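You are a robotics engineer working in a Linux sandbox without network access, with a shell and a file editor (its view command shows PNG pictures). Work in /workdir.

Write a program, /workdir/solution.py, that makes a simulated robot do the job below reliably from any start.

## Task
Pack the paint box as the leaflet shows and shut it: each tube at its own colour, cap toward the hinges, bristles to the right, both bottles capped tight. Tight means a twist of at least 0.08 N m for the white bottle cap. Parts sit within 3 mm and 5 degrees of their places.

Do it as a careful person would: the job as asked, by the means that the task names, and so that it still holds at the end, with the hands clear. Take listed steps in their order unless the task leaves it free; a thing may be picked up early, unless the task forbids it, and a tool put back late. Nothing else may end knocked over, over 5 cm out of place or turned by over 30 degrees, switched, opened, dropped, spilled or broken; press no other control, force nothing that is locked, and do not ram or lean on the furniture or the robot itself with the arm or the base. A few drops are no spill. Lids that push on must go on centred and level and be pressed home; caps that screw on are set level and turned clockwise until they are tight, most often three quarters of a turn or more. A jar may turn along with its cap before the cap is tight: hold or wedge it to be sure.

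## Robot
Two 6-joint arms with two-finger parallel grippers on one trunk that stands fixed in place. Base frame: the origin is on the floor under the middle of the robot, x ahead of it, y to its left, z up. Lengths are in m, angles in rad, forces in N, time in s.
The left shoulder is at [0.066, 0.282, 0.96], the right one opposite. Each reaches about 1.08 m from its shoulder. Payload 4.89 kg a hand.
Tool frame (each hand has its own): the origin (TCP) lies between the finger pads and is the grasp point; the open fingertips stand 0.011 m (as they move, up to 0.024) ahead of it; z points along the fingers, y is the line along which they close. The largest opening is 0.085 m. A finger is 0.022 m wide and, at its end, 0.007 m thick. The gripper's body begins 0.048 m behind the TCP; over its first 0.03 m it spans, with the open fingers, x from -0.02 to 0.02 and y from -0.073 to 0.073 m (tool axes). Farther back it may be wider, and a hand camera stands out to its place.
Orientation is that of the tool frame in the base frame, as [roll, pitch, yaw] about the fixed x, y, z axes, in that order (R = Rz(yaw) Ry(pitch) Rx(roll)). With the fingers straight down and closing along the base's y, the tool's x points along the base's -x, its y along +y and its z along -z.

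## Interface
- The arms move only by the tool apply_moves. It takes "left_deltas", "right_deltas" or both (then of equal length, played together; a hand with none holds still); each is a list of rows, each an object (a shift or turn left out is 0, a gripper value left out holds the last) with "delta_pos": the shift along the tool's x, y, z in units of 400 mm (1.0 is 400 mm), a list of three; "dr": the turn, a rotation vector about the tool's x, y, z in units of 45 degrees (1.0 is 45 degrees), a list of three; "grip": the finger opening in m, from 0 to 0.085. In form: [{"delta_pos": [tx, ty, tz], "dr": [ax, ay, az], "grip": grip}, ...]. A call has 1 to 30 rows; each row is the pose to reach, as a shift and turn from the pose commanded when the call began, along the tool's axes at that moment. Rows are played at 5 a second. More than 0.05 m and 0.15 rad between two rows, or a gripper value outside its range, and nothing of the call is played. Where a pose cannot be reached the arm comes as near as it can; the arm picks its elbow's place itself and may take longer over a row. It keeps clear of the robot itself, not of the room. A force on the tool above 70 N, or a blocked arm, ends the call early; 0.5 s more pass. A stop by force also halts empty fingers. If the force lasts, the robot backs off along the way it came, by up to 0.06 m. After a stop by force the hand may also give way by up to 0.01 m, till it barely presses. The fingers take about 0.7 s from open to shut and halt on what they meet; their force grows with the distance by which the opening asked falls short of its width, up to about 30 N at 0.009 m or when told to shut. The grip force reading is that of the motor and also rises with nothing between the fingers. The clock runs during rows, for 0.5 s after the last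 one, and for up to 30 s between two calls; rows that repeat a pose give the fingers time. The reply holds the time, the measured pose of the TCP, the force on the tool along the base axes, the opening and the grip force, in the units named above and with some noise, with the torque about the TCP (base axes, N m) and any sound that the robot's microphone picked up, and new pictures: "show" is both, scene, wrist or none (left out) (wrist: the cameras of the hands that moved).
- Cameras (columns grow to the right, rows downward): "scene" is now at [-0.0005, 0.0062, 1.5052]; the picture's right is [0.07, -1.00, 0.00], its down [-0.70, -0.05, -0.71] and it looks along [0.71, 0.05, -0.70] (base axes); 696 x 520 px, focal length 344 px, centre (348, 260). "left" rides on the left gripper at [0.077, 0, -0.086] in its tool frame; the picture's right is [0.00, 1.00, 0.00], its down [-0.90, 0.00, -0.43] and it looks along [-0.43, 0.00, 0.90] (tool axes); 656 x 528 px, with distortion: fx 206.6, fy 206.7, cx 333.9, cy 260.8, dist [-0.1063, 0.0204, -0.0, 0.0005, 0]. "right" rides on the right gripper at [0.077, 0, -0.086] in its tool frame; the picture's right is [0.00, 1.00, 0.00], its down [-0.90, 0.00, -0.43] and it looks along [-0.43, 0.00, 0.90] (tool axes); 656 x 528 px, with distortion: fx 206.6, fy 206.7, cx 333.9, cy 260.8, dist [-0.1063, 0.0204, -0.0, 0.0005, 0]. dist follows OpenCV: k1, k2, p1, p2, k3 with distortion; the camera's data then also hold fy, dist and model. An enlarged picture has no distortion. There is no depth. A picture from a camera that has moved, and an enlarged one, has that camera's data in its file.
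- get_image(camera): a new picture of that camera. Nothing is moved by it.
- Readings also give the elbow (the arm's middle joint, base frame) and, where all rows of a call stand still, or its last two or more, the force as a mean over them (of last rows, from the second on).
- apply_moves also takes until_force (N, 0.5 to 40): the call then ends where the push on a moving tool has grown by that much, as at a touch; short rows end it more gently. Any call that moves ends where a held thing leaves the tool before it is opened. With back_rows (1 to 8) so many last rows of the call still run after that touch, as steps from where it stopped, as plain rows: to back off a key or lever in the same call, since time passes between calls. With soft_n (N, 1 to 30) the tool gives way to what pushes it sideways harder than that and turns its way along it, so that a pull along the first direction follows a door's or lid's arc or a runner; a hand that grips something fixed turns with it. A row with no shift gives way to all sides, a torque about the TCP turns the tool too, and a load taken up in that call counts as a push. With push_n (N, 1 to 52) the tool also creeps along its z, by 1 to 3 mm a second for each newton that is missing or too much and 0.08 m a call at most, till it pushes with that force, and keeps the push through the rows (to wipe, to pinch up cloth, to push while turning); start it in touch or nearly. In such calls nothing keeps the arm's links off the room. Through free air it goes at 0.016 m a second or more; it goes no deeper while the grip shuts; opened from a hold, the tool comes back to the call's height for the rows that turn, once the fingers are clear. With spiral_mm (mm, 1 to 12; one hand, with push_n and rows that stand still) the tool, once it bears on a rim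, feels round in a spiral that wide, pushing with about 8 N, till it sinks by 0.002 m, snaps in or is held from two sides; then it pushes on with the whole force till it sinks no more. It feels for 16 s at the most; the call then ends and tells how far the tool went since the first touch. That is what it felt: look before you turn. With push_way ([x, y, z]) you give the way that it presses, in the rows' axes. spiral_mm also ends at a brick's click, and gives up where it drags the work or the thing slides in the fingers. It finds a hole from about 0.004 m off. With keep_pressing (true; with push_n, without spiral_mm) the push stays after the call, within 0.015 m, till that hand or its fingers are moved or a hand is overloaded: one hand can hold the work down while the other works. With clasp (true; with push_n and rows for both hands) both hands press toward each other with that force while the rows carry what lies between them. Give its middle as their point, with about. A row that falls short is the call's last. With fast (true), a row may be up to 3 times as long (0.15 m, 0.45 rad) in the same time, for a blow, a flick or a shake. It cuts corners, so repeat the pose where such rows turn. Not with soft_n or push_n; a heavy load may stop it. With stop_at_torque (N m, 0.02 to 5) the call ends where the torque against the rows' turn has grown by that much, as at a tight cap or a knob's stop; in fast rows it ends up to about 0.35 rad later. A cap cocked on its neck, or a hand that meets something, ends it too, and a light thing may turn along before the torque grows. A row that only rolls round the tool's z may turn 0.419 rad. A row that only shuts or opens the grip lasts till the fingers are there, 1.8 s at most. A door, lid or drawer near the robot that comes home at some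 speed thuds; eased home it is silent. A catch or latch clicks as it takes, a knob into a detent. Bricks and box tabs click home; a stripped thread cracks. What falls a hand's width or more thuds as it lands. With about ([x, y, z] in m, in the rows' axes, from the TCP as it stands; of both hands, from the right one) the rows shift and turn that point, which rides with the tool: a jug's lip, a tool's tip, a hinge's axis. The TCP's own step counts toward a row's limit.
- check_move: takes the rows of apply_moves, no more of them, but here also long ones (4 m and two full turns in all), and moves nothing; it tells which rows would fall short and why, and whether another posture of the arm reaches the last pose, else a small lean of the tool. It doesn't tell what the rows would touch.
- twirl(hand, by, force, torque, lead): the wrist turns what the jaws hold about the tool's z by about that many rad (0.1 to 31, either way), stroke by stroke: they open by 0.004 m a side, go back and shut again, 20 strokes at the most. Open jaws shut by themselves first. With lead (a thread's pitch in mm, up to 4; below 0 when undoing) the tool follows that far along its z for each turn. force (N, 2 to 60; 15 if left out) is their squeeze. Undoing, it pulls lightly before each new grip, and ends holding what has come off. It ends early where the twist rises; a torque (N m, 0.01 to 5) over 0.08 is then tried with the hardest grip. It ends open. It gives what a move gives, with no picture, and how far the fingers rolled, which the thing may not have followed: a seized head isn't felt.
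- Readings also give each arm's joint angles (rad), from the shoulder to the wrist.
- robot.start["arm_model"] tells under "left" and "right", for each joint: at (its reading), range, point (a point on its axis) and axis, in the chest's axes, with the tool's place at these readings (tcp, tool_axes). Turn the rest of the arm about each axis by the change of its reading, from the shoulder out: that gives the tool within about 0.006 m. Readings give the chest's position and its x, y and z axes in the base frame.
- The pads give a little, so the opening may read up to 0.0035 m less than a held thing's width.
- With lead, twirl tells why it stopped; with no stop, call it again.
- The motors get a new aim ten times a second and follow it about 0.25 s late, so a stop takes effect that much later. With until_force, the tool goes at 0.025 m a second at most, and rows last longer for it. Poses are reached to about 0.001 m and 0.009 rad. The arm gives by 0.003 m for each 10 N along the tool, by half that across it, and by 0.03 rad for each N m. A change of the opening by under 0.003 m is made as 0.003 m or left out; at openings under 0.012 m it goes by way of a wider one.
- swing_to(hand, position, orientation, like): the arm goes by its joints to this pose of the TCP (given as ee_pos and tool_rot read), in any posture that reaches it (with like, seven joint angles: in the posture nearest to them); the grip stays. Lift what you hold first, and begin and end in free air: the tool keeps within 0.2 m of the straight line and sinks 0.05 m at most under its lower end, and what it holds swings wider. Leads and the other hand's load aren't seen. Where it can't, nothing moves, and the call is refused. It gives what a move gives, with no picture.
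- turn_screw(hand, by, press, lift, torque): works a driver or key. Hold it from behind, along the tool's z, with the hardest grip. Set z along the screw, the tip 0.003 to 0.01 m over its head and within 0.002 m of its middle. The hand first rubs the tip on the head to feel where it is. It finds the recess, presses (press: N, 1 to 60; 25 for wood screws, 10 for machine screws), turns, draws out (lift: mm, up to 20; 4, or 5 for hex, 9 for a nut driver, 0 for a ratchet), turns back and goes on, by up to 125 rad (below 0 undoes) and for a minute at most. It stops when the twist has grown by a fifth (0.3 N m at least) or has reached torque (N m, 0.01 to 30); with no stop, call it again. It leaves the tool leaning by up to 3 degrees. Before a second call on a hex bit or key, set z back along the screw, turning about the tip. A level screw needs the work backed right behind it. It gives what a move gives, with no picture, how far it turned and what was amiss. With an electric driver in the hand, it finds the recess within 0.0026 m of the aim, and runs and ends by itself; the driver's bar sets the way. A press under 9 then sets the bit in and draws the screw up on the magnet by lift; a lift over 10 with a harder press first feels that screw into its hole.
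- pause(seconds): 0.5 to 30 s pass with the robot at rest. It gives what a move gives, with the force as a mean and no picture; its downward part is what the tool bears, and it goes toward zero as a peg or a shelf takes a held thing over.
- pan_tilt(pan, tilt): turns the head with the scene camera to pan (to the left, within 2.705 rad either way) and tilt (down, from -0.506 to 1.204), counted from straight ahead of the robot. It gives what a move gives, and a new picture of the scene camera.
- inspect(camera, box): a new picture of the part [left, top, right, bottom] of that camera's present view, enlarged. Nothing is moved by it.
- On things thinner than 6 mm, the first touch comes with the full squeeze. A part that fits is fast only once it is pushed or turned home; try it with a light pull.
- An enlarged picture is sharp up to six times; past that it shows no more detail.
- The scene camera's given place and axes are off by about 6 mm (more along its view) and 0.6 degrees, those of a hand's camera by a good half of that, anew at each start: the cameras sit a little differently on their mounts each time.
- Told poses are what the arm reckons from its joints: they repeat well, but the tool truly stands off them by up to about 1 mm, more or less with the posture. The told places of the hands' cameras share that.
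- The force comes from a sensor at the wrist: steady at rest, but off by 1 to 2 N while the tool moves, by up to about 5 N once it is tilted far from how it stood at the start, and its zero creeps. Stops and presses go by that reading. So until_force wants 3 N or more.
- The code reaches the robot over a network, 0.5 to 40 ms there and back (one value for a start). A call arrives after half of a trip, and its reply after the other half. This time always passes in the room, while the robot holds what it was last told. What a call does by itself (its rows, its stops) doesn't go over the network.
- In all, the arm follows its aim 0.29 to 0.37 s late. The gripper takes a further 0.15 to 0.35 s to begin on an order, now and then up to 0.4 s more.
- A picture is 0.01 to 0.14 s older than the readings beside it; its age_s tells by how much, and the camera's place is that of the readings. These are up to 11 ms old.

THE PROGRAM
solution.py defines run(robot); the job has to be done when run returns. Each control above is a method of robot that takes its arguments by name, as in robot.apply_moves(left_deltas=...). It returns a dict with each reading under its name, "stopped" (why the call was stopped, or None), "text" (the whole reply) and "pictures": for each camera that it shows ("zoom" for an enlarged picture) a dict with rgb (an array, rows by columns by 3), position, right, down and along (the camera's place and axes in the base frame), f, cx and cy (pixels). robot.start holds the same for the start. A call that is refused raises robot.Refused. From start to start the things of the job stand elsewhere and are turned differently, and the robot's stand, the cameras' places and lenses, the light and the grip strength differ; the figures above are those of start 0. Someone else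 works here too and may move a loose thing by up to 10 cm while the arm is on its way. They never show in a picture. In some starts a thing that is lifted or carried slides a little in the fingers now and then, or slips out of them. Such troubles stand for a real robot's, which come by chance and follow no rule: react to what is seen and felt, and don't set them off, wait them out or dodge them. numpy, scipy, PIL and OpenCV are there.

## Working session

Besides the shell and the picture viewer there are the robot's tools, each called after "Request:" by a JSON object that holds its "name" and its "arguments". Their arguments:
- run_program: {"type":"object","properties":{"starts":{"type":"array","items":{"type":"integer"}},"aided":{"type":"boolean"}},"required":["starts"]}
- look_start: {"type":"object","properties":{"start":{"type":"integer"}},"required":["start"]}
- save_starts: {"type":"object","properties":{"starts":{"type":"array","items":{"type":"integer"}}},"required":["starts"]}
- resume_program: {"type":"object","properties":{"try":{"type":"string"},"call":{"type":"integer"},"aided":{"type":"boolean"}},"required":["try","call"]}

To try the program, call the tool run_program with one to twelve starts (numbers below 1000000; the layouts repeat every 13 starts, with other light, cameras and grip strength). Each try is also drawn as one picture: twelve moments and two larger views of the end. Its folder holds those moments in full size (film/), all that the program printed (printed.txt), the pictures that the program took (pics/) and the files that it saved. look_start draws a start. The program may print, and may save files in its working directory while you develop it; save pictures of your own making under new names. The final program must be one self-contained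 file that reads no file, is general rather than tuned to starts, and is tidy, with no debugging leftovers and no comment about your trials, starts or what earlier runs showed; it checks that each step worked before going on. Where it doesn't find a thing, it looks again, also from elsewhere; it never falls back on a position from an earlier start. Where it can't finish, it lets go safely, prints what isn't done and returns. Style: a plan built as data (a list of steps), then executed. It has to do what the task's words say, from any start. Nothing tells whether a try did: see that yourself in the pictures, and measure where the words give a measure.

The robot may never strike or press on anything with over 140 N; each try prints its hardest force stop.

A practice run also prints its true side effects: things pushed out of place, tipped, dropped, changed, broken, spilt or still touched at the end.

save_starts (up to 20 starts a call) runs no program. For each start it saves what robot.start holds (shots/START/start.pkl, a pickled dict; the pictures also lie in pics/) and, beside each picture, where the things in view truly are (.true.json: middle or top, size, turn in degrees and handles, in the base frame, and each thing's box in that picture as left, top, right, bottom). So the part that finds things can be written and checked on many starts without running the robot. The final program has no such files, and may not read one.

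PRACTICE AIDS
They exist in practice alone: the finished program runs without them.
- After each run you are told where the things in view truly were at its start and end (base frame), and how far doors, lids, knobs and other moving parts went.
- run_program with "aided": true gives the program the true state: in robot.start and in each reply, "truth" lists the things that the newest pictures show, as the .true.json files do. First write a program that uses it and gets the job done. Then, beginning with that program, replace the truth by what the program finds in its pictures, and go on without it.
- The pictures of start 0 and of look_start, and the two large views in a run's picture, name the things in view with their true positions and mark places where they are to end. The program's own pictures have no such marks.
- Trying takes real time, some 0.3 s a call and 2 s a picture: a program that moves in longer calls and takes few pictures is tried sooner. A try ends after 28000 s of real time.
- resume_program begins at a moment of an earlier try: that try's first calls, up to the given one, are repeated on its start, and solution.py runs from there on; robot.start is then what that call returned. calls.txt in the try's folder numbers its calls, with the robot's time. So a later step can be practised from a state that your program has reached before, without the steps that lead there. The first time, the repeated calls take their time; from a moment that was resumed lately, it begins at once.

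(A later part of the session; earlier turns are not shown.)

```bash
cd /workdir && cat src/10_geom.py src/20_hand.py
```

```text
"""Pack the paint box as its leaflet shows, and shut it.

Things are found by fitting their shapes to the pictures of the hand cameras. Grasps are chosen by
reach and clearance, and every step is checked by eye and by feel before the next one begins.
Shapes are written in mm; everything else is in m and rad, and poses are 4 x 4 matrices.
"""
import copy
import functools
import heapq
import itertools

import cv2
import numpy as np
from scipy.optimize import linear_sum_assignment
from scipy.spatial import ConvexHull
from scipy.spatial.transform import Rotation

MM = 0.001
DEG = np.pi / 180
UP = np.array([0.0, 0.0, 1.0])


# ---------------------------------------------------------------------------------- geometry

def pose(position=(0, 0, 0), axes=np.eye(3)):
    T = np.eye(4)
    T[:3, :3], T[:3, 3] = axes, position
    return T


def shift(x=0.0, y=0.0, z=0.0):
    return pose((x, y, z))


def turn(axis, angle):
    return pose(axes=Rotation.from_euler(axis, angle).as_matrix())


def nudge(six):
    """The pose of a shift followed by a rotation vector."""
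    return pose(six[:3], Rotation.from_rotvec(six[3:6]).as_matrix())


def six_of(T):
    return np.r_[T[:3, 3], Rotation.from_matrix(T[:3, :3]).as_rotvec()]


def inv(T):
    return pose(-T[:3, :3].T @ T[:3, 3], T[:3, :3].T)


def apply(T, points):
    return np.asarray(points) @ T[:3, :3].T + T[:3, 3]


def unit(v):
    return v / np.maximum(np.linalg.norm(v, axis=-1, keepdims=True), 1e-12)


def gap(A, B):
    """Distance and angle between two poses."""
    six = six_of(inv(A) @ B)
    return np.linalg.norm(six[:3]), np.linalg.norm(six[3:])


def heading(T):
    return np.arctan2(T[1, 0], T[0, 0])


class Solid:
    """A convex body of one colour, given by its corners in mm."""

    def __init__(self, corners, colour=None):
        hull = ConvexHull(np.asarray(corners, float) * MM)
        self.corners, self.colour = hull.points[hull.vertices], colour
        self.planes = hull.equations[np.unique(hull.equations.round(6), axis=0, return_index=True)[1]]
        self.edges = []
        for face, others in enumerate(hull.neighbors):
            for corner, other in enumerate(others):
                normals = hull.equations[[face, other], :3]
                if other > face and normals[0] @ normals[1] < 0.99999:
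                    self.edges.append(np.r_[hull.points[np.delete(hull.simplices[face], corner)], normals])


def block(xs, ys, zs, colour=None):
    return Solid(list(itertools.product(xs, ys, zs)), colour)


def ring(axis, at, half_a, half_b=None, sides=24):
    """The corners of an ellipse round an axis (0, 1 or 2), at a place along that axis."""
    angles = np.arange(sides) * 2 * np.pi / sides
    flat = np.c_[half_a * np.cos(angles), (half_a if half_b is None else half_b) * np.sin(angles)]
    return np.insert(flat, axis, at, axis=1)


def lathe(axis, colour, *sections):
    return Solid(np.vstack([ring(axis, *section) for section in sections]), colour)


def spread(start, end, spacing):
    count = max(1, int(round(np.linalg.norm(end - start) / spacing)))
    return start + (end - start) * ((np.arange(count) + 0.5) / count)[:, None]


class Shape:
    """A rigid thing made of convex solids, with sample points along its edges."""

    def __init__(self, solids, spacing=2 * MM):
        self.solids = solids
        self.corners = np.vstack([solid.corners for solid in solids])
        self.low = np.array([solid.corners.min(0) for solid in solids])
        self.high = np.array([solid.corners.max(0) for solid in solids])
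        rows = [np.r_[point, unit(edge[1] - edge[0]), edge[2], edge[3], index]
                for index, solid in enumerate(solids) for edge in solid.edges
                for point in spread(edge[0], edge[1], spacing)]
        self.points, self.tangents, self.side_a, self.side_b, owner = np.split(np.array(rows), [3, 6, 9, 12], axis=1)
        self.owner = owner[:, 0].astype(int)
        self.crease = np.sum(self.side_a * self.side_b, axis=1) < np.cos(28 * DEG)

    def cast(self, eye, rays):
        """For rays from one point: how far along each the shape is met, on which solid, and its normal there."""
        reach, which, normal = np.full(len(rays), np.inf), np.full(len(rays), -1), np.zeros((len(rays), 3))
        middles = (self.low + self.high) / 2 - eye
        spare = np.sum(middles ** 2 - (self.high - self.low) ** 2 / 4, axis=1)
        passing = np.maximum(middles @ unit(rays).T, 0) ** 2 > spare[:, None]
        for index in np.flatnonzero(passing.any(1)):
            solid, near = self.solids[index], np.flatnonzero(passing[index])
            slope = rays[near] @ solid.planes[:, :3].T
            slope[np.abs(slope) < 1e-12] = 1e-12
            at = -(solid.planes[:, :3] @ eye + solid.planes[:, 3]) / slope
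            entries = np.where(slope < 0, at, -np.inf)
            enter, leave = entries.max(1), np.where(slope > 0, at, np.inf).min(1)
            met = (enter < leave) & (enter > 0) & (enter < reach[near])
            reach[near[met]], which[near[met]] = enter[met], index
            normal[near[met]] = solid.planes[entries[met].argmax(1), :3]
        return reach, which, normal

    def clearance(self, points, limit):
        """About how far the nearest of the points is outside the shape (negative inside), up to a limit."""
        points = points[np.all((points > self.low.min(0) - limit) & (points < self.high.max(0) + limit), axis=1)]
        if len(points) == 0:
            return limit
        near = np.all((self.high > points.min(0) - limit) & (self.low < points.max(0) + limit), axis=1)
        planes = [self.solids[index].planes for index in np.flatnonzero(near)]
        return min([limit] + [(points @ p[:, :3].T + p[:, 3]).max(1).min() for p in planes])


def room(shape, T, things, limit=0.02):
    """About how much room is left between a shape and other things, up to a limit."""
    for other, U in things:
        between = inv(U) @ T
        corners = apply(between, shape.corners)
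        if np.all(corners.max(0) > other.low.min(0) - limit) and np.all(corners.min(0) < other.high.max(0) + limit):
            limit = other.clearance(apply(between, shape.points), limit) if limit > 0 else limit
            limit = shape.clearance(apply(inv(between), other.points), limit) if limit > 0 else limit
    return limit


# ---------------------------------------------------------------------------------- the hand

OPEN = 0.085
MOUNT = pose((0.077, 0, -0.086)) @ turn('y', -25.5 * DEG) @ turn('z', 90 * DEG)
PAD = ((11, -37.2), (11, -3.1), (8.8, 0))
BACKING = [(7.5, out, z) for out, z in ((6, -3), (13.5, -7), (13.5, -45), (6, -45))]


def tip_ahead(width):
    """How far the fingertips stand ahead of the TCP at an opening."""
    return np.sqrt(0.05715 ** 2 - (width / 2 - 0.006) ** 2) - 0.0325


def finger_solids(width, profile, colour=None):
    """A solid on each finger, from (half breadth, distance out from the pad's face, height over its tip)."""
    half, tip = width / 2 / MM, tip_ahead(width) / MM
    return [Solid([(s * x, side * (half + out), tip + z) for s in (-1, 1) for x, out, z in profile], colour)
            for side in (-1, 1)]


@functools.lru_cache(maxsize=None)
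def pad_shape(opening):
    """The finger ends as their camera sees them, at an opening in mm."""
    layers = [([(x, out, z) for x, z in PAD for out in outs], colour)
              for outs, colour in (((0.15, 1.7), 'skin'), ((1.7, 6.85), 'pad'))] + [(BACKING, 'backing')]
    return Shape([solid for layer in layers for solid in finger_solids(opening * MM, *layer)], spacing=1 * MM)


@functools.lru_cache(maxsize=None)
def hand_shape(opening):
    """The gripper with its camera, at an opening in mm."""
    width = opening * MM
    solids = finger_solids(width, [(x, out, z) for x, z in PAD for out in (0, 6.7)]) + finger_solids(width, BACKING)
    solids += finger_solids(width, [(13.5, out, z) for out, z in ((8, -34), (33, -37), (38, -45), (0, -45))])
    span = min(73, opening / 2 + 52)
    solids += [Solid([(s * 19.5, side * y, z) for s in (-1, 1) for y, z in (
        (opening / 2, tip_ahead(width) / MM - 42), (opening / 2 + 37, tip_ahead(width) / MM - 42),
        (span, -62), (span, -90), (10, -90))]) for side in (-1, 1)]
    solids += [block((-20, 20), (-43, 43), (-100, -48)), lathe(2, None, (-95, 39), (-165, 39)),
               block((30, 103), (-18, 18), (-118, -84)), block((-58, -30), (-18, 18), (-124, -84))]
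    return Shape(solids, spacing=3 * MM)


@functools.lru_cache(maxsize=None)
def finger_screen(opening):
    """What of the gripper hides things from its own camera, at an opening in mm."""
    width = opening * MM
    solids = finger_solids(width, [(12, out, z) for out in (-0.8, 15.5) for z in (1, -45)])
    solids += finger_solids(width, [(21, -1, -33), (21, 38, -33), (21, 3 - opening / 2, -80), (21, 75 - opening / 2, -80)])
    return Shape(solids + [block((-24, 24), (-75, 75), (-70, -44))], spacing=1)


def tool_pose(position, yaw=0.0, lean=(0.0, 0.0)):
    """Fingers down, turned by yaw, then leant by a level rotation vector."""
    return pose(position, Rotation.from_rotvec([*lean, 0]).as_matrix() @ turn('z', yaw)[:3, :3] @ np.diag([-1.0, 1, -1]))


def yaw_and_lean(T):
    axis = np.cross(-UP, T[:3, 2])
    lean = unit(axis) * np.arctan2(np.linalg.norm(axis), -T[2, 2])
    upright = Rotation.from_rotvec(-lean).as_matrix() @ T[:3, :3]
    return np.arctan2(-upright[0, 1], upright[1, 1]), lean[:2]


class Grip:
    """A way to hold a thing: the tool's pose in the thing's frame, and the thing's width there."""

    def __init__(self, T, width, cost):
        self.pose, self.width, self.cost = T, width, cost


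def pinch(centre, width, depth, frame=np.eye(4), leans=range(-60, 61, 10), rolls=(0,), cost=0.0):
    """Grips on a point of a thing (in mm), with the pads reaching a depth beyond that point.

    The fingers come down the frame's z and close along its y; they lean about y and roll about x, in degrees.
    """
    grips = []
    for lean, roll in itertools.product(leans, rolls):
        sin, cos, aside = abs(np.sin(lean * DEG)), np.cos(lean * DEG), np.clip(-lean / 5, -5, 5)
        bite = max(2.5, (depth + sin * abs(aside) - max(sin * x + cos * z for x, z in PAD)) / cos)
        T = pose(np.array(centre) * MM) @ frame @ tool_pose((0, 0, 0)) @ turn('x', roll * DEG) @ turn('y', lean * DEG)
        grips.append(Grip(T @ shift(-aside * MM, 0, bite * MM - tip_ahead(width * MM)), width * MM, cost + abs(roll) / 40))
    return grips
```

```bash
cd /workdir && cat src/25_shapes.py
```

```text
# ---------------------------------------------------------------------------------- the things

def bevelled(half, bevel, colour):
    """A block about the origin with its edges taken off."""
    return Solid([np.array(signs) * (np.array(half) - bevel * (np.arange(3) != axis))
                  for signs in itertools.product((-1, 1), repeat=3) for axis in range(3)], colour)


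def wall(axis, colour, outer, inner, ends, sides=24):
    """A hollow cylinder, as staves."""
    rings = [ring(axis, at, radius, sides=sides) for at in ends for radius in (outer, inner)]
    return [Solid([points[i + k - 1] for points in rings for k in (0, 1)], colour) for i in range(sides)]


SLOTS = -126.9 + 36.25 * np.arange(8)
BAR_NOTCH, DIVIDER_GROOVE, RACKS, NOTCHES = 13.2, 10.55, (-124.5, -67.7), (-28, -54, -80)
SOCKETS, SOCKET_ROW = (40.4, 83.7, 129.5), -54


def box_shape():
    """The box without its lid: x runs to its right, y toward its hinges, z up from its underside."""
    solids = [block((-160, 160), (-102, 102), (0, 6), 'walnut'), block((-152, 152), (-14, -2), (6, 24), 'any')]
    for side in (-1, 1):
        ends = (side * 146, side * 152)
        solids += [block((-160, 160), (side * 94, side * 102), (0, 38), 'walnut'),
                   block((side * 152, side * 160), (-102, 102), (0, 38), 'walnut'),
                   block(ends, (BAR_NOTCH - 14.5, BAR_NOTCH + 14.5), (18, 22.3), 'beech')]
        solids += [block(ends, (BAR_NOTCH + s * 6.5, BAR_NOTCH + s * 14.5), (18, 33), 'beech') for s in (-1, 1)]
        solids += [block((DIVIDER_GROOVE + side * 2.45, DIVIDER_GROOVE + side * 6.95), ys, (6, 30), 'beech')
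                   for ys in ((-22, -14), (-94, -86))]
    solids += [block((x - 1.4, x + 1.4), (-2, 94), (6, 13), 'beech') for x in -145 + 36.25 * np.arange(9)]
    teeth = np.r_[-14, [y + s * 5.3 for y in NOTCHES for s in (1, -1)], -94].reshape(-1, 2)
    for x in RACKS:
        solids += [block((x - 3.45, x + 3.45), ys, (6, top), 'beech')
                   for ys, top in [((-94, -14), 26)] + [(ys, 31) for ys in teeth]]
    webs = np.r_[17.5, [x + s * 16.6 for x in SOCKETS for s in (-1, 1)], 152].reshape(-1, 2)
    solids += [block(xs, (-94, -14), (6, 18), 'beech') for xs in webs]
    solids += [block((17.5, 152), (SOCKET_ROW + s * 16.6, SOCKET_ROW + s * 40), (6, 18), 'beech') for s in (-1, 1)]
    rim = ring(2, 0, 16.7)[:, :2]
    for a, b in zip(rim, np.roll(rim, 1, axis=0)):
        corners = a, b, a * 16.8 / np.abs(a).max(), b * 16.8 / np.abs(b).max()
        solids.append(Solid([(x + SOCKETS[0], y + SOCKET_ROW, z) for x, y in corners for z in (6, 18)], 'beech'))
    return Shape(solids)


def hinged(angle):
    """The lid's pose on the box."""
    return shift(0, 0.1043, 0.038) @ turn('x', -angle) @ shift(0, -0.1043, -0.038)


def lid_shape():
    solids = [block((-160, 160), (-102, 102), (66, 71.3), 'walnut'), block((-19.6, 19.6), (-116, -102), (50.2, 53.3), 'any')]
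    for side in (-1, 1):
        solids += [block((-160, 160), (side * 94, side * 102), (38.3, 71.3), 'walnut'),
                   block((side * 152, side * 160), (-102, 102), (38.3, 71.3), 'walnut')]
    return Shape(solids)


def tube_shape():
    """A paint tube, with its cap toward y."""
    def at(y):
        part = (y + 41) / 68.1
        return y, 14.6 - 4.6 * part, 0.6 + 9.4 * part

    return Shape([block((-14.6, 14.6), (-43.9, -41), (-0.6, 0.6), 'any'), lathe(1, 'paint', at(-41), at(-23.1)),
                  lathe(1, 'label', at(-23.1), at(-9.8)), lathe(1, 'paint', at(-9.8), at(27.1)),
                  lathe(1, 'any', (27.1, 10), (32.1, 4.1)), lathe(1, 'black', (32.1, 6.3), (42.8, 5.7))], 1.5 * MM)


def bottle_shape():
    body = [(i * half, j * half, z) for half, z in ((15, -25), (16, -24), (16, 8.2), (13.1, 12.8))
            for i in (-1, 1) for j in (-1, 1)]
    return Shape([Solid(body, 'amber'), lathe(2, 'amber', (12.8, 8.1), (22.7, 8.1), (25, 6.1)),
                  lathe(2, 'white', (24, 6.1), (25.05, 6.1)), block((-12.1, 12.1), (-16.05, 16.05), (-10.5, 2.5), 'label'),
                  block((-16.05, 16.05), (-12.1, 12.1), (-10.5, 2.5), 'label')], 1.5 * MM)


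def brush_shape():
    """A brush, with its bristles toward x."""
    return Shape([lathe(0, 'black', (-72.5, 2.1), (-54.6, 4.3), (14, 4.3)), lathe(0, 'any', (14, 4.3), (56.8, 5.6, 2.1)),
                  lathe(0, 'bristle', (56.8, 5.6, 2.1), (72.5, 6, 0.8))], 1.5 * MM)


def dipper_shape():
    return Shape(wall(2, 'steel', 16, 14.6, (-15, 15)) + [lathe(2, 'steel', (-15, 15.5), (-13, 15.5))], 1.5 * MM)


def cap_shape():
    return Shape([lathe(2, 'white', (-6.25, 12.5), (5.45, 12.5), (6.25, 11.7))], 1.5 * MM)


def bench_shape():
    """The table and what belongs on it or stands round it, from the middle of the mat's top."""
    solids = [block((-429, 429), (-159, 159), (-12, 0)), block((-610, 610), (-265, 520), (-60, -12)),
              block((-900, -628), (-900, 900), (-100, 900)), block((-520, -150), (210, 380), (-12, 265)),
              block((-105, 150), (185, 480), (-12, 25))]
    solids += [block((395 + side * 2.5, 395 + side * 11), (64.5, 104.5), (0, 10)) for side in (-1, 1)]
    solids += [block((x - 4, x + 4), (-137, -34), (0, 17)) for x in (255, 316)]
    return Shape(solids, spacing=5 * MM)


class Kind:
    """A sort of thing: its shape, how it can lie on a table, and the turns that leave it the same.

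    Each lie is an orientation with the number of like headings in a full turn (0 if it is round).
    """

    def __init__(self, name, shape, lies, twins=(), grips=()):
        self.name, self.shape, self.grips = name, shape, grips
        self.twins = [np.eye(4), *twins]
        self.lies = [(shift(z=-apply(T, shape.corners)[:, 2].min()) @ T, fold) for T, fold in lies]
        self.radius = np.linalg.norm(shape.corners, axis=1).max()
        self.round = lies[0][1] == 0


def from_the_side(width, length, depth, at=0):
    """Grips on a lying jar: across it, or by its two ends."""
    leans = range(-40, 41, 10)
    return [grip for way in (LEVEL, turn('z', np.pi)) for grip in
            pinch((0, 0, at), width, depth, ON_SIDE @ way, leans, cost=0.3)
            + pinch((0, 0, 0), length, depth, ON_SIDE @ ACROSS @ way, leans, cost=1)]


TABLE_TOP, MAT_TOP = 0.740, 0.752
LEVEL, ON_SIDE, OVERTURNED = np.eye(4), turn('y', 90 * DEG), turn('x', 180 * DEG)
ROLLED, ACROSS = turn('x', 90 * DEG), turn('z', 90 * DEG)
HALF_TURNS = [turn(axis, np.pi) for axis in 'xyz']
SPINS = [turn('z', k * 30 * DEG) for k in range(1, 12)]

BENCH, LID = bench_shape(), lid_shape()
BACKDROP, FIXTURES = Shape(BENCH.solids[3:5], spacing=1), Shape(BENCH.solids[5:])
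MAT = Kind('mat', Shape([block((-429, 429), (-159, 159), (-12, 0), 'mat')], 4 * MM), [(LEVEL, 2)])
BOX = Kind('box', box_shape(), [(LEVEL, 1)])
RESTING_TUBE = turn('x', 7.9 * DEG)
TUBE = Kind('tube', tube_shape(), [(RESTING_TUBE, 1)], HALF_TURNS[1:2], [
    grip for way in (90, -90) for grip in pinch(
        (0, 25, 0), 21.5, 4.5, inv(RESTING_TUBE) @ turn('z', way * DEG), range(-50, 51, 5), (0, -10, 10, -20, 20))])
BAR = Kind('keeper bar', Shape([bevelled((151, 6, 7), 1.1, 'beech')]), [(LEVEL, 2), (ROLLED, 2)], HALF_TURNS, [
    grip for x, cost in ((-32, 0), (32, 1), (-80, 2), (80, 2)) for frame, width in ((LEVEL, 12), (ROLLED, 14))
    for depth in (4.5, 3, 1.5) for grip in pinch((x, 0, 0), width, depth, frame, range(-30, 31, 10), cost=cost + 1.5 - depth / 3)])
DIVIDER = Kind('divider', Shape([bevelled((2, 39.5, 15), 0.8, 'beech')]), [(LEVEL, 2), (ON_SIDE, 2)], HALF_TURNS, [
    *pinch((0, 0, 6), 4, 6, ACROSS), *pinch((0, 24, 6), 4, 6, ACROSS, cost=1), *pinch((0, -24, 6), 4, 6, ACROSS, cost=1),
    *[grip for y in (-22, 22) for grip in pinch((0, y, 0), 30, 1.5, ON_SIDE @ ACROSS, (-10, 0, 10), cost=1)]])
DIPPER = Kind('dipper', dipper_shape(), [(LEVEL, 0), (OVERTURNED, 0), (ON_SIDE, 1)], SPINS, [
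    *pinch((0, 0, 7), 32, 7), *pinch((0, 0, -7), 32, 7, OVERTURNED), *from_the_side(32, 30, 7)])
BOTTLE = Kind('bottle', bottle_shape(), [(LEVEL, 4), (ON_SIDE, 1)], SPINS[2::3], [
    *pinch((0, 0, 0), 32, 8), *from_the_side(32, 50, 7, at=-6),
    *[grip for way in (0, 45) for grip in pinch((0, 0, 19), 16.2, 4.5, turn('z', way * DEG), range(-40, 41, 10), cost=1.5)]])
CAP = Kind('cap', cap_shape(), [(LEVEL, 0), (OVERTURNED, 0), (ON_SIDE, 1)], SPINS, [
    *pinch((0, 0, 1), 25, 5), *pinch((0, 0, -1), 25, 5, OVERTURNED), *from_the_side(25, 12.5, 5)])
BRUSH = Kind('brush', brush_shape(), [(LEVEL, 1)], HALF_TURNS[:1], [
    grip for way in (0, 180) for depth, cost in ((6, 0), (3, 0.7)) for grip in
    pinch((-16, 0, 0), 8.6, depth, turn('z', way * DEG), range(-50, 51, 10), (0, -12, 12, -24, 24), cost)])
```

```bash
cd /workdir && cat src/30_vision.py src/35_search.py
```

```text
# ---------------------------------------------------------------------------------- pictures

def tints(rgb):
    """Colours as brightness, red over green and green over blue, all as logarithms."""
    return np.log(rgb.astype(np.float32) + 10) @ np.float32([[0.35, 1, 0], [0.45, -1, 1], [0.2, 0, -1]])


class View:
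    """An enlarged picture with its camera, and with what hides things in it."""

    def __init__(self, picture, camera, screens=()):
        self.rgb, self.camera, self.screens = picture['rgb'], camera, list(screens)
        self.f, self.centre = picture['f'], np.array([picture['cx'], picture['cy']]) - 0.5
        self.size = np.array(self.rgb.shape[1::-1])
        self.tints = tints(cv2.GaussianBlur(self.rgb, (0, 0), 0.8))
        self.tones = cv2.GaussianBlur(np.sqrt(self.rgb.astype(np.float32) + 4), (0, 0), 0.9)

    def project(self, points, camera=None):
        local = apply(inv(self.camera if camera is None else camera), points)
        return local[..., :2] / np.maximum(local[..., 2:], 1e-3) * self.f + self.centre

    def rays(self, pixels):
        flat = (np.asarray(pixels, float) - self.centre) / self.f
        return np.concatenate([flat, np.ones_like(flat[..., :1])], axis=-1) @ self.camera[:3, :3].T

    def lift(self, pixels, height):
        """Where the rays through these pixels come down to a height."""
        rays = self.rays(pixels)
        return self.camera[:3, 3] + rays * (height - self.camera[2, 3]) / np.minimum(rays[..., 2:], -1e-3)

    def inside(self, pixels, border=3):
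        return np.all((pixels > border) & (pixels < self.size - 1 - border), axis=-1)

    def among(self, things):
        """The same view, with these shapes as further screens."""
        view = copy.copy(self)
        view.screens = self.screens + list(things)
        return view

    def open_to(self, points):
        """Which points are in the picture and behind none of its screens."""
        free = self.inside(self.project(points))
        for shape, T in self.screens:
            if free.any():
                eye = apply(inv(T), self.camera[:3, 3])
                free[free] = shape.cast(eye, apply(inv(T), points[free]) - eye)[0] > 0.997
        return free

    def uncovered(self, things):
        """A mask of the picture that is 0 on and just round these shapes, and 1 elsewhere."""
        mask = np.ones(self.rgb.shape[:2], np.float32)
        for shape, T in things:
            for solid in shape.solids:
                corners = np.clip(self.project(apply(T, solid.corners)), -9000, 9000)
                cv2.fillConvexPoly(mask, cv2.convexHull(np.int32(corners.round())), 0)
        return cv2.erode(mask, np.ones((5, 5)))


def sample(image, pixels):
    pixels = pixels.astype(np.float32)
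    return cv2.remap(image, pixels[..., 0], pixels[..., 1], cv2.INTER_LINEAR, borderMode=cv2.BORDER_REPLICATE)


def outline(view, shape, T, most=1200):
    """The edge points of a shape that should show in a view: their indices, pixels and normals in the picture."""
    eye = apply(inv(T), view.camera[:3, 3])
    rays = shape.points - eye
    face_a, face_b = np.sum(rays * shape.side_a, axis=1) < 0, np.sum(rays * shape.side_b, axis=1) < 0
    index = np.flatnonzero((face_a != face_b) | (face_a & shape.crease))
    index = index[view.inside(view.project(apply(T, shape.points[index])))]
    index = index[::1 + len(index) // (3 * most)]
    if len(index) == 0:
        return index, np.zeros((0, 2)), np.zeros((0, 2))
    rays, across = rays[index], unit(np.cross(rays[index], shape.tangents[index])) * 0.25 * MM
    length = np.linalg.norm(rays, axis=1)
    reach, which, normal = (np.stack(np.split(found, 2)) for found in shape.cast(eye, np.r_[rays + across, rays - across]))
    depth = (np.minimum(reach, 9) - 1) * length
    colours = np.array([solid.colour for solid in shape.solids] + ['nothing'])[which]
    differs = (colours[0] != colours[1]) | (np.sum(normal[0] * normal[1], axis=1) < 0.88)
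    keep = (depth.min(0) > -2.5 * MM) & (depth.max(0) > -0.6 * MM) & (which.max(0) >= 0)
    keep &= differs | (np.abs(depth[0] - depth[1]) > 3 * MM)
    if keep.any():
        keep[keep] = view.open_to(apply(T, shape.points[index[keep]]))
    index = index[keep]
    pixels = view.project(apply(T, shape.points[index]))
    along = unit(view.project(apply(T, shape.points[index] + shape.tangents[index] * MM)) - pixels)
    return index, pixels, along[:, ::-1] * (1, -1)


def match(view, shape, T, reach):
    """Pair a shape's edge points with the nearest clear edges of a view, up to `reach` m away."""
    index, pixels, normals = outline(view, shape, T)
    if len(index) == 0:
        return index, pixels, normals, np.zeros(0)
    depth = apply(inv(view.camera) @ T, shape.points[index])[:, 2]
    span = max(2.5, reach * view.f / np.median(depth))
    steps = np.arange(-np.ceil(span) - 2, np.ceil(span) + 3)
    line = pixels[:, None] + steps[:, None] * normals[:, None]
    aside = normals[:, None, ::-1] * (1.5, -1.5)
    tones = (sample(view.tones, line) + sample(view.tones, line + aside) + sample(view.tones, line - aside)) / 3
    slope = np.linalg.norm(tones[:, 2:] - tones[:, :-2], axis=2) / 2
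    peak = (slope[:, 1:-1] >= slope[:, :-2]) & (slope[:, 1:-1] > slope[:, 2:])
    merit = peak * np.sqrt(slope[:, 1:-1]) * np.exp(-0.7 * (steps[2:-2] / span) ** 2)
    best, rows = merit.argmax(1) + 1, np.arange(len(index))
    before, top, after = (slope[rows, best + k] for k in (-1, 0, 1))
    offset = steps[best + 1] + np.clip(0.5 * (before - after) / np.minimum(before - 2 * top + after, -1e-6), -1, 1)
    weight = top ** 2 / (top ** 2 + 0.25 ** 2) * (merit.max(1) > 0)
    return index, pixels + offset[:, None] * normals, normals, weight


def sight_planes(view, shape, T, reach):
    """A shape's edge points, the planes through the camera and the edges seen near them, and their weights."""
    index, pixels, normals, weight = match(view, shape, T, reach)
    planes = unit(np.c_[normals, -np.sum(normals * (pixels - view.centre), axis=1) / view.f])
    return shape.points[index], planes, weight


def robust_step(slopes, misses, weights, reach, x, doubt):
    """One Gauss-Newton step that pays little heed to edges far off, with x held to zero within its doubt."""
    weights = weights / (1 + (misses / (0.5 * reach)) ** 2) ** 2 / (0.6 * MM) ** 2
    stiffness = slopes.T @ (slopes * weights[:, None]) + np.diag(np.square(doubt, dtype=float) ** -1)
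    return x - np.linalg.solve(stiffness, slopes.T @ (misses * weights) + x / np.square(doubt))


def fit(views, shape, T, doubt, reach, axes=np.eye(3)):
    """The pose near T at which a shape's outline lies on the views' edges.

    doubt tells how far T may be off along and about the given axes; edges are first sought within reach.
    """
    anchor = pose(T[:3, 3], axes)
    local, x = inv(anchor) @ T, np.zeros(6)
    for reach in np.geomspace(reach, 0.6 * MM, 2 + int(np.log(reach / (0.6 * MM)) / 0.45)):
        points, planes, levels, weights = [], [], [], []
        for view in views:
            seen, normals, weight = sight_planes(view, shape, anchor @ nudge(x) @ local, reach)
            camera = inv(anchor) @ view.camera
            points.append(apply(local, seen))
            planes.append(normals @ camera[:3, :3].T)
            levels.append(planes[-1] @ camera[:3, 3])
            weights.append(weight)
        points, planes, levels, weights = map(np.concatenate, (points, planes, levels, weights))
        for _ in range(4):
            moved = apply(nudge(x), points)
            slopes = np.c_[planes, np.cross(moved - x[:3], planes)]
            x = robust_step(slopes, np.sum(moved * planes, axis=1) - levels, weights, reach, x, doubt)
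    return anchor @ nudge(x) @ local


def calibrate(views, pads, box):
    """Where a camera sits on its hand, from its views of the box and one of the finger pads."""
    sights = [(view, BOX.shape, 0.1) for view in views] + [(pads, pad_shape(pads.opening), 1.0)]
    doubt = np.r_[0.02, 0.02, 0.001, 0.001, 0.001, 0.1, 0.004, 0.004, 0.007, 0.007, 0.007, 0.007]

    def placed(view, x):
        return view.tool if view is pads else box @ nudge(x[:6])

    def misses(x):
        return np.concatenate([np.sum(apply(inv(view.tool @ MOUNT @ nudge(x[6:])) @ placed(view, x), points) * planes, axis=1)
                               for view, points, planes, _ in pairs])

    x = np.zeros(12)
    for reach in np.array([10, 7, 5, 3.5, 2.5, 2, 2, 1.5, 1, 0.7, 0.6]) * MM:
        pairs = []
        for view, shape, worth in sights if reach < 2.2 * MM else sights[:-1]:
            view.camera = view.tool @ MOUNT @ nudge(x[6:])
            points, planes, weights = sight_planes(view, shape, placed(view, x), reach)
            pairs.append((view, points, planes, weights * worth))
        for _ in range(3):
            now = misses(x)
            slopes = np.stack([(misses(x + 1e-6 * way) - now) / 1e-6 for way in np.eye(12)], axis=1)
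            x = robust_step(slopes, now, np.concatenate([pair[3] for pair in pairs]), reach, x, doubt)
    return MOUNT @ nudge(x[6:])


def surface_tints(view, shape, T, most=400):
    """The colours that a view shows on a shape's faces, with the names of the colours due there."""
    pixels = view.project(apply(T, shape.corners))
    low, high = np.maximum(pixels.min(0), 0), np.minimum(pixels.max(0), view.size)
    if np.any(high <= low):
        return np.zeros((0, 3)), np.zeros(0, str)
    step = max(1.0, np.sqrt(np.prod(high - low) / (4 * most)))
    pixels = np.mgrid[low[0]:high[0]:step, low[1]:high[1]:step].reshape(2, -1).T
    eye, rays = view.camera[:3, 3], view.rays(pixels)
    reach, which, normal = shape.cast(apply(inv(T), eye), rays @ T[:3, :3])
    keep = (which >= 0) & (np.sum(normal * unit(rays @ T[:3, :3]), axis=1) < -0.35)
    keep[keep] = view.open_to(eye + rays[keep] * reach[keep, None])
    columns, rows = pixels[keep].round().astype(int).T
    return view.tints[rows, columns], np.array([solid.colour for solid in shape.solids])[which[keep]]


def support(view, shape, T):
    """The edge points of a shape that a view should show, and from 0 to 1 how well it shows an edge at each."""
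    index, pixels, _, weight = match(view, shape, T, 0.6 * MM)
    points = apply(T, shape.points[index])
    miss = np.linalg.norm(view.project(points) - pixels, axis=1)
    allowed = np.maximum(0.9, 0.45 * MM * view.f / np.linalg.norm(points - view.camera[:3, 3], axis=1))
    return index, weight / (1 + (miss / allowed) ** 4)


def camera_pose(picture):
    axes = np.stack([picture['right'], picture['down'], picture['along']], axis=1)
    return pose(picture['position'], Rotation.from_matrix(axes).as_matrix())


# ---------------------------------------------------------------------------------- finding things

PAINTS = {'white': (0.42, 0.03, 0.02), 'yellow': (0.05, 0.17, 1.14), 'ochre': (0, 0.28, 0.5),
          'orange': (-0.24, 0.76, 0.48), 'crimson': (-0.34, 0.78, -0.1), 'violet': (-0.36, 0.34, -0.55),
          'blue': (-0.5, -0.42, -0.48), 'umber': (-0.55, 0.25, 0.16)}
TINTS = {**PAINTS, 'mat': (-0.1, 0, 0), 'label': (0.1, 0.06, 0.07), 'black': (-1.0, 0.04, 0.01),
         'amber': (-0.75, 0.43, 0.43), 'beech': (-0.15, 0.23, 0.28), 'walnut': (-0.65, 0.27, 0.17),
         'bristle': (0.05, 0.14, 0.2), 'steel': (-0.2, 0.06, 0.08)}
MAT_GREY = np.float32([4.98, 0.02, 0.06])


def likeness(seen, colour):
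    """From 0 to 1, how well tints (counted from the mat's grey) agree with a named colour."""
    if colour == 'paint':
        return np.max([likeness(seen, name) for name in PAINTS], axis=0)
    due = np.float32(TINTS[colour])
    slack = np.r_[0.55 if colour in ('steel', 'label', 'beech') else 0.4, 0.07 + 0.3 * np.abs(due[1:])].astype(np.float32)
    return 1 / (1 + 0.5 * np.sum(((seen - due) / slack) ** 2, axis=-1) ** 2 / 2)


def grade(views, shape, T, grey, paint='paint'):
    """From 0 to 1, how well the views bear out a shape at a pose: by its edges, and by its colours."""
    ways, borne, agreement = [], [], {}
    for view in views:
        index, strength = support(view, shape, T)
        ways += np.abs(shape.tangents[index]).argmax(1).tolist()
        borne += strength.tolist()
        seen, names = surface_tints(view, shape, T)
        for name in set(names) - {'any'}:
            agreement.setdefault(name, []).extend(likeness(seen[names == name] - grey, paint if name == 'paint' else name))
    if not agreement or not ways:
        return 0.0
    weights = np.bincount(ways)[ways] ** -0.5
    colour = np.average([np.mean(a) for a in agreement.values()], weights=[len(a) ** 0.5 for a in agreement.values()])
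    return weights @ borne / (weights.sum() + 1.5) * min(1.0, colour / 0.7)


@functools.lru_cache(maxsize=None)
def stencil(kind, lie):
    """What a thing shows from above: edge points with their directions, and face points with their colours."""
    T = kind.lies[lie][0]
    blank = {'rgb': np.zeros((500, 500, 3), np.uint8), 'f': 240 * 3 / kind.radius, 'cx': 250, 'cy': 250}
    view = View(blank, pose((0, 0, 3)) @ turn('x', np.pi))
    index, _, normals = outline(view, kind.shape, T)
    edges, angles = apply(T, kind.shape.points[index]), np.arctan2(-normals[:, 1], normals[:, 0])
    rays = view.rays(np.mgrid[0:500:4, 0:500:4].reshape(2, -1).T)
    reach, which, _ = kind.shape.cast(apply(inv(T), view.camera[:3, 3]), rays @ T[:3, :3])
    names = np.array([solid.colour for solid in kind.shape.solids] + ['any'])[which]
    faces = []
    for name in sorted(set(names) - {'any'}):
        points = view.camera[:3, 3] + rays[names == name] * reach[names == name, None]
        faces += [(points[i], name) for i in np.linspace(0, len(points) - 1, 16).astype(int)[2:-2]]
    groups = [np.flatnonzero((np.cos(2 * angles) > 0) == way) for way in (True, False)]
    share = (110 if kind is BOX else 44) / sum(len(group) ** 0.5 for group in groups)
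    chosen = np.concatenate([group[scattered(edges[group], share * len(group) ** 0.5)] for group in groups])
    return edges[chosen], angles[chosen], faces


def scattered(points, count):
    """The indices of so many points that lie far apart."""
    chosen, nearest = [], np.full(len(points), np.inf)
    while len(chosen) < min(count, len(points)):
        chosen.append(int(nearest.argmax()))
        nearest = np.minimum(nearest, np.linalg.norm(points - points[chosen[-1]], axis=1))
    return chosen


class Chart:
    """Views laid flat over a part of the table, as maps of their edges and colours at any height."""

    def __init__(self, views, low, high, cell, grey, level=MAT_TOP + 3 * MM):
        self.views, self.low, self.cell, self.grey, self.level = views, np.array(low), cell, grey, level
        self.size = np.ceil((np.array(high) - low) / cell).astype(int)
        self.flats, self.maps = [self.flatten(view) for view in views], {}

    def flatten(self, view):
        cells = np.mgrid[:2 * self.size[0], :2 * self.size[1]].transpose(1, 2, 0)
        points = np.dstack([self.low + cells * self.cell / 2, np.full(cells.shape[:2], self.level)])
        pixels = view.project(points)
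        blur = 0.2 * self.cell * view.f / (view.camera[2, 3] - self.level)
        tones = sample(cv2.GaussianBlur(2 * view.tones - view.tones.mean(2, keepdims=True), (0, 0), blur), pixels)
        dx, dy = (cv2.Sobel(tones, -1, *order, scale=1 / 8) for order in ((0, 1), (1, 0)))
        xx, xy, yy = (np.sum(a * b, axis=2) for a, b in ((dx, dx), (dx, dy), (dy, dy)))
        slopes = [np.sqrt(np.maximum(xx * c * c + 2 * xy * c * s + yy * s * s, 0))
                  for c, s in np.float32([(np.cos(a), np.sin(a)) for a in np.arange(8) * np.pi / 8])]
        layers = {'tints': sample(view.tints, pixels) - self.grey, 'pixels': pixels,
                  'seen': view.inside(pixels, 1) * sample(view.uncovered(view.screens), pixels)}
        crest, square = xx + yy, np.ones((3, 3))
        crest = crest > 0.7 * cv2.dilate(crest, square)
        for way in range(8):
            clear = crest * np.maximum(slopes[way] - 1.3 * slopes[way - 4], 0) ** 2
            layers[way] = cv2.blur(cv2.dilate(clear / (clear + 0.12), square), (3, 3))
        return layers

    def blank_out(self, things):
        """Leave out of later searches what these shapes cover."""
        for view, layers in zip(self.views, self.flats):
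            layers['seen'] *= sample(view.uncovered(things), layers['pixels'])
        self.maps = {}

    def map(self, what, height):
        """How strongly each cell shows an edge in one of eight directions, or a named colour, as 0 to 255."""
        step = round((height - self.level) / (2 * self.cell))
        if (what, step) not in self.maps:
            total, seen = 0, 0
            for view, layers in zip(self.views, self.flats):
                if what not in layers:
                    layers[what] = likeness(layers['tints'], what)
                above = view.camera[2, 3] - self.level
                scale = above / (above - step * 2 * self.cell)
                foot = (view.camera[:2, 3] - self.low) * 2 / self.cell * (1 - scale)
                warp = np.array([[2 * scale, 0, foot[1]], [0, 2 * scale, foot[0]]])
                strength, inside = (cv2.warpAffine(layers[name], warp, self.size[::-1], flags=cv2.WARP_INVERSE_MAP | 1)
                                    for name in (what, 'seen'))
                total, seen = total + strength * inside, seen + inside
            self.maps[what, step] = np.uint16(255 * total / np.maximum(seen, 1))
        return self.maps[what, step]

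    def gather(self, marks, T):
        """For each cell, the mean of the maps under a thing's marks if it stood there."""
        total = np.zeros(self.size, np.uint16)
        points = apply(T, [point for point, _ in marks])
        for (i, j), height, (_, what) in zip(np.round(points[:, :2] / self.cell).astype(int), points[:, 2], marks):
            rows, columns = self.size - (abs(i), abs(j))
            if rows > 0 and columns > 0:
                total[max(-i, 0):, max(-j, 0):][:rows, :columns] += self.map(what, height)[max(i, 0):, max(j, 0):][:rows, :columns]
        return total * np.float32(1 / 255 / len(marks))

    def search(self, kind, height, most, allowed=None):
        """The likeliest poses of a kind of thing that stands on a level at that height, with their scores.

        allowed tells for an array of places whether the thing's middle may be there.
        """
        found, places = [], self.low + self.cell * np.mgrid[:self.size[0], :self.size[1]].transpose(1, 2, 0)
        for lie, (resting, fold) in enumerate(kind.lies):
            edges, angles, faces = stencil(kind, lie)
            count = int(np.ceil(2 * np.pi / fold * kind.radius / (1.5 * self.cell))) if fold else 1
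            best, yaws = np.zeros(self.size, np.float32), np.zeros(self.size, np.float32)
            for yaw in np.arange(count) * 2 * np.pi / max(fold, 1) / count:
                T = shift(z=height) @ turn('z', yaw)
                ways = np.round((angles + yaw) / (np.pi / 8)).astype(int) % 8
                score = self.gather(list(zip(edges, ways.tolist())), T) * self.gather(faces, T)
                np.putmask(yaws, score > best, yaw)
                np.maximum(best, score, out=best)
            if allowed:
                best *= allowed(places)
            peaks = np.argwhere((best == cv2.dilate(best, np.ones((15, 15)))) & (best > 0.03))
            found += [(best[i, j], pose((*places[i, j], height)) @ turn('z', yaws[i, j]) @ resting)
                      for i, j in peaks[np.argsort(-best[tuple(peaks.T)])[:most]]]
        return sorted(found, key=lambda pair: -pair[0])


def name_paints(seen):
    """Which paint each of these tints is, no paint twice."""
    distances = np.linalg.norm((np.array(seen)[:, None] - list(PAINTS.values())) * (0.4, 1, 1), axis=2)
    return [list(PAINTS)[index] for index in linear_sum_assignment(distances ** 2)[1]]
```

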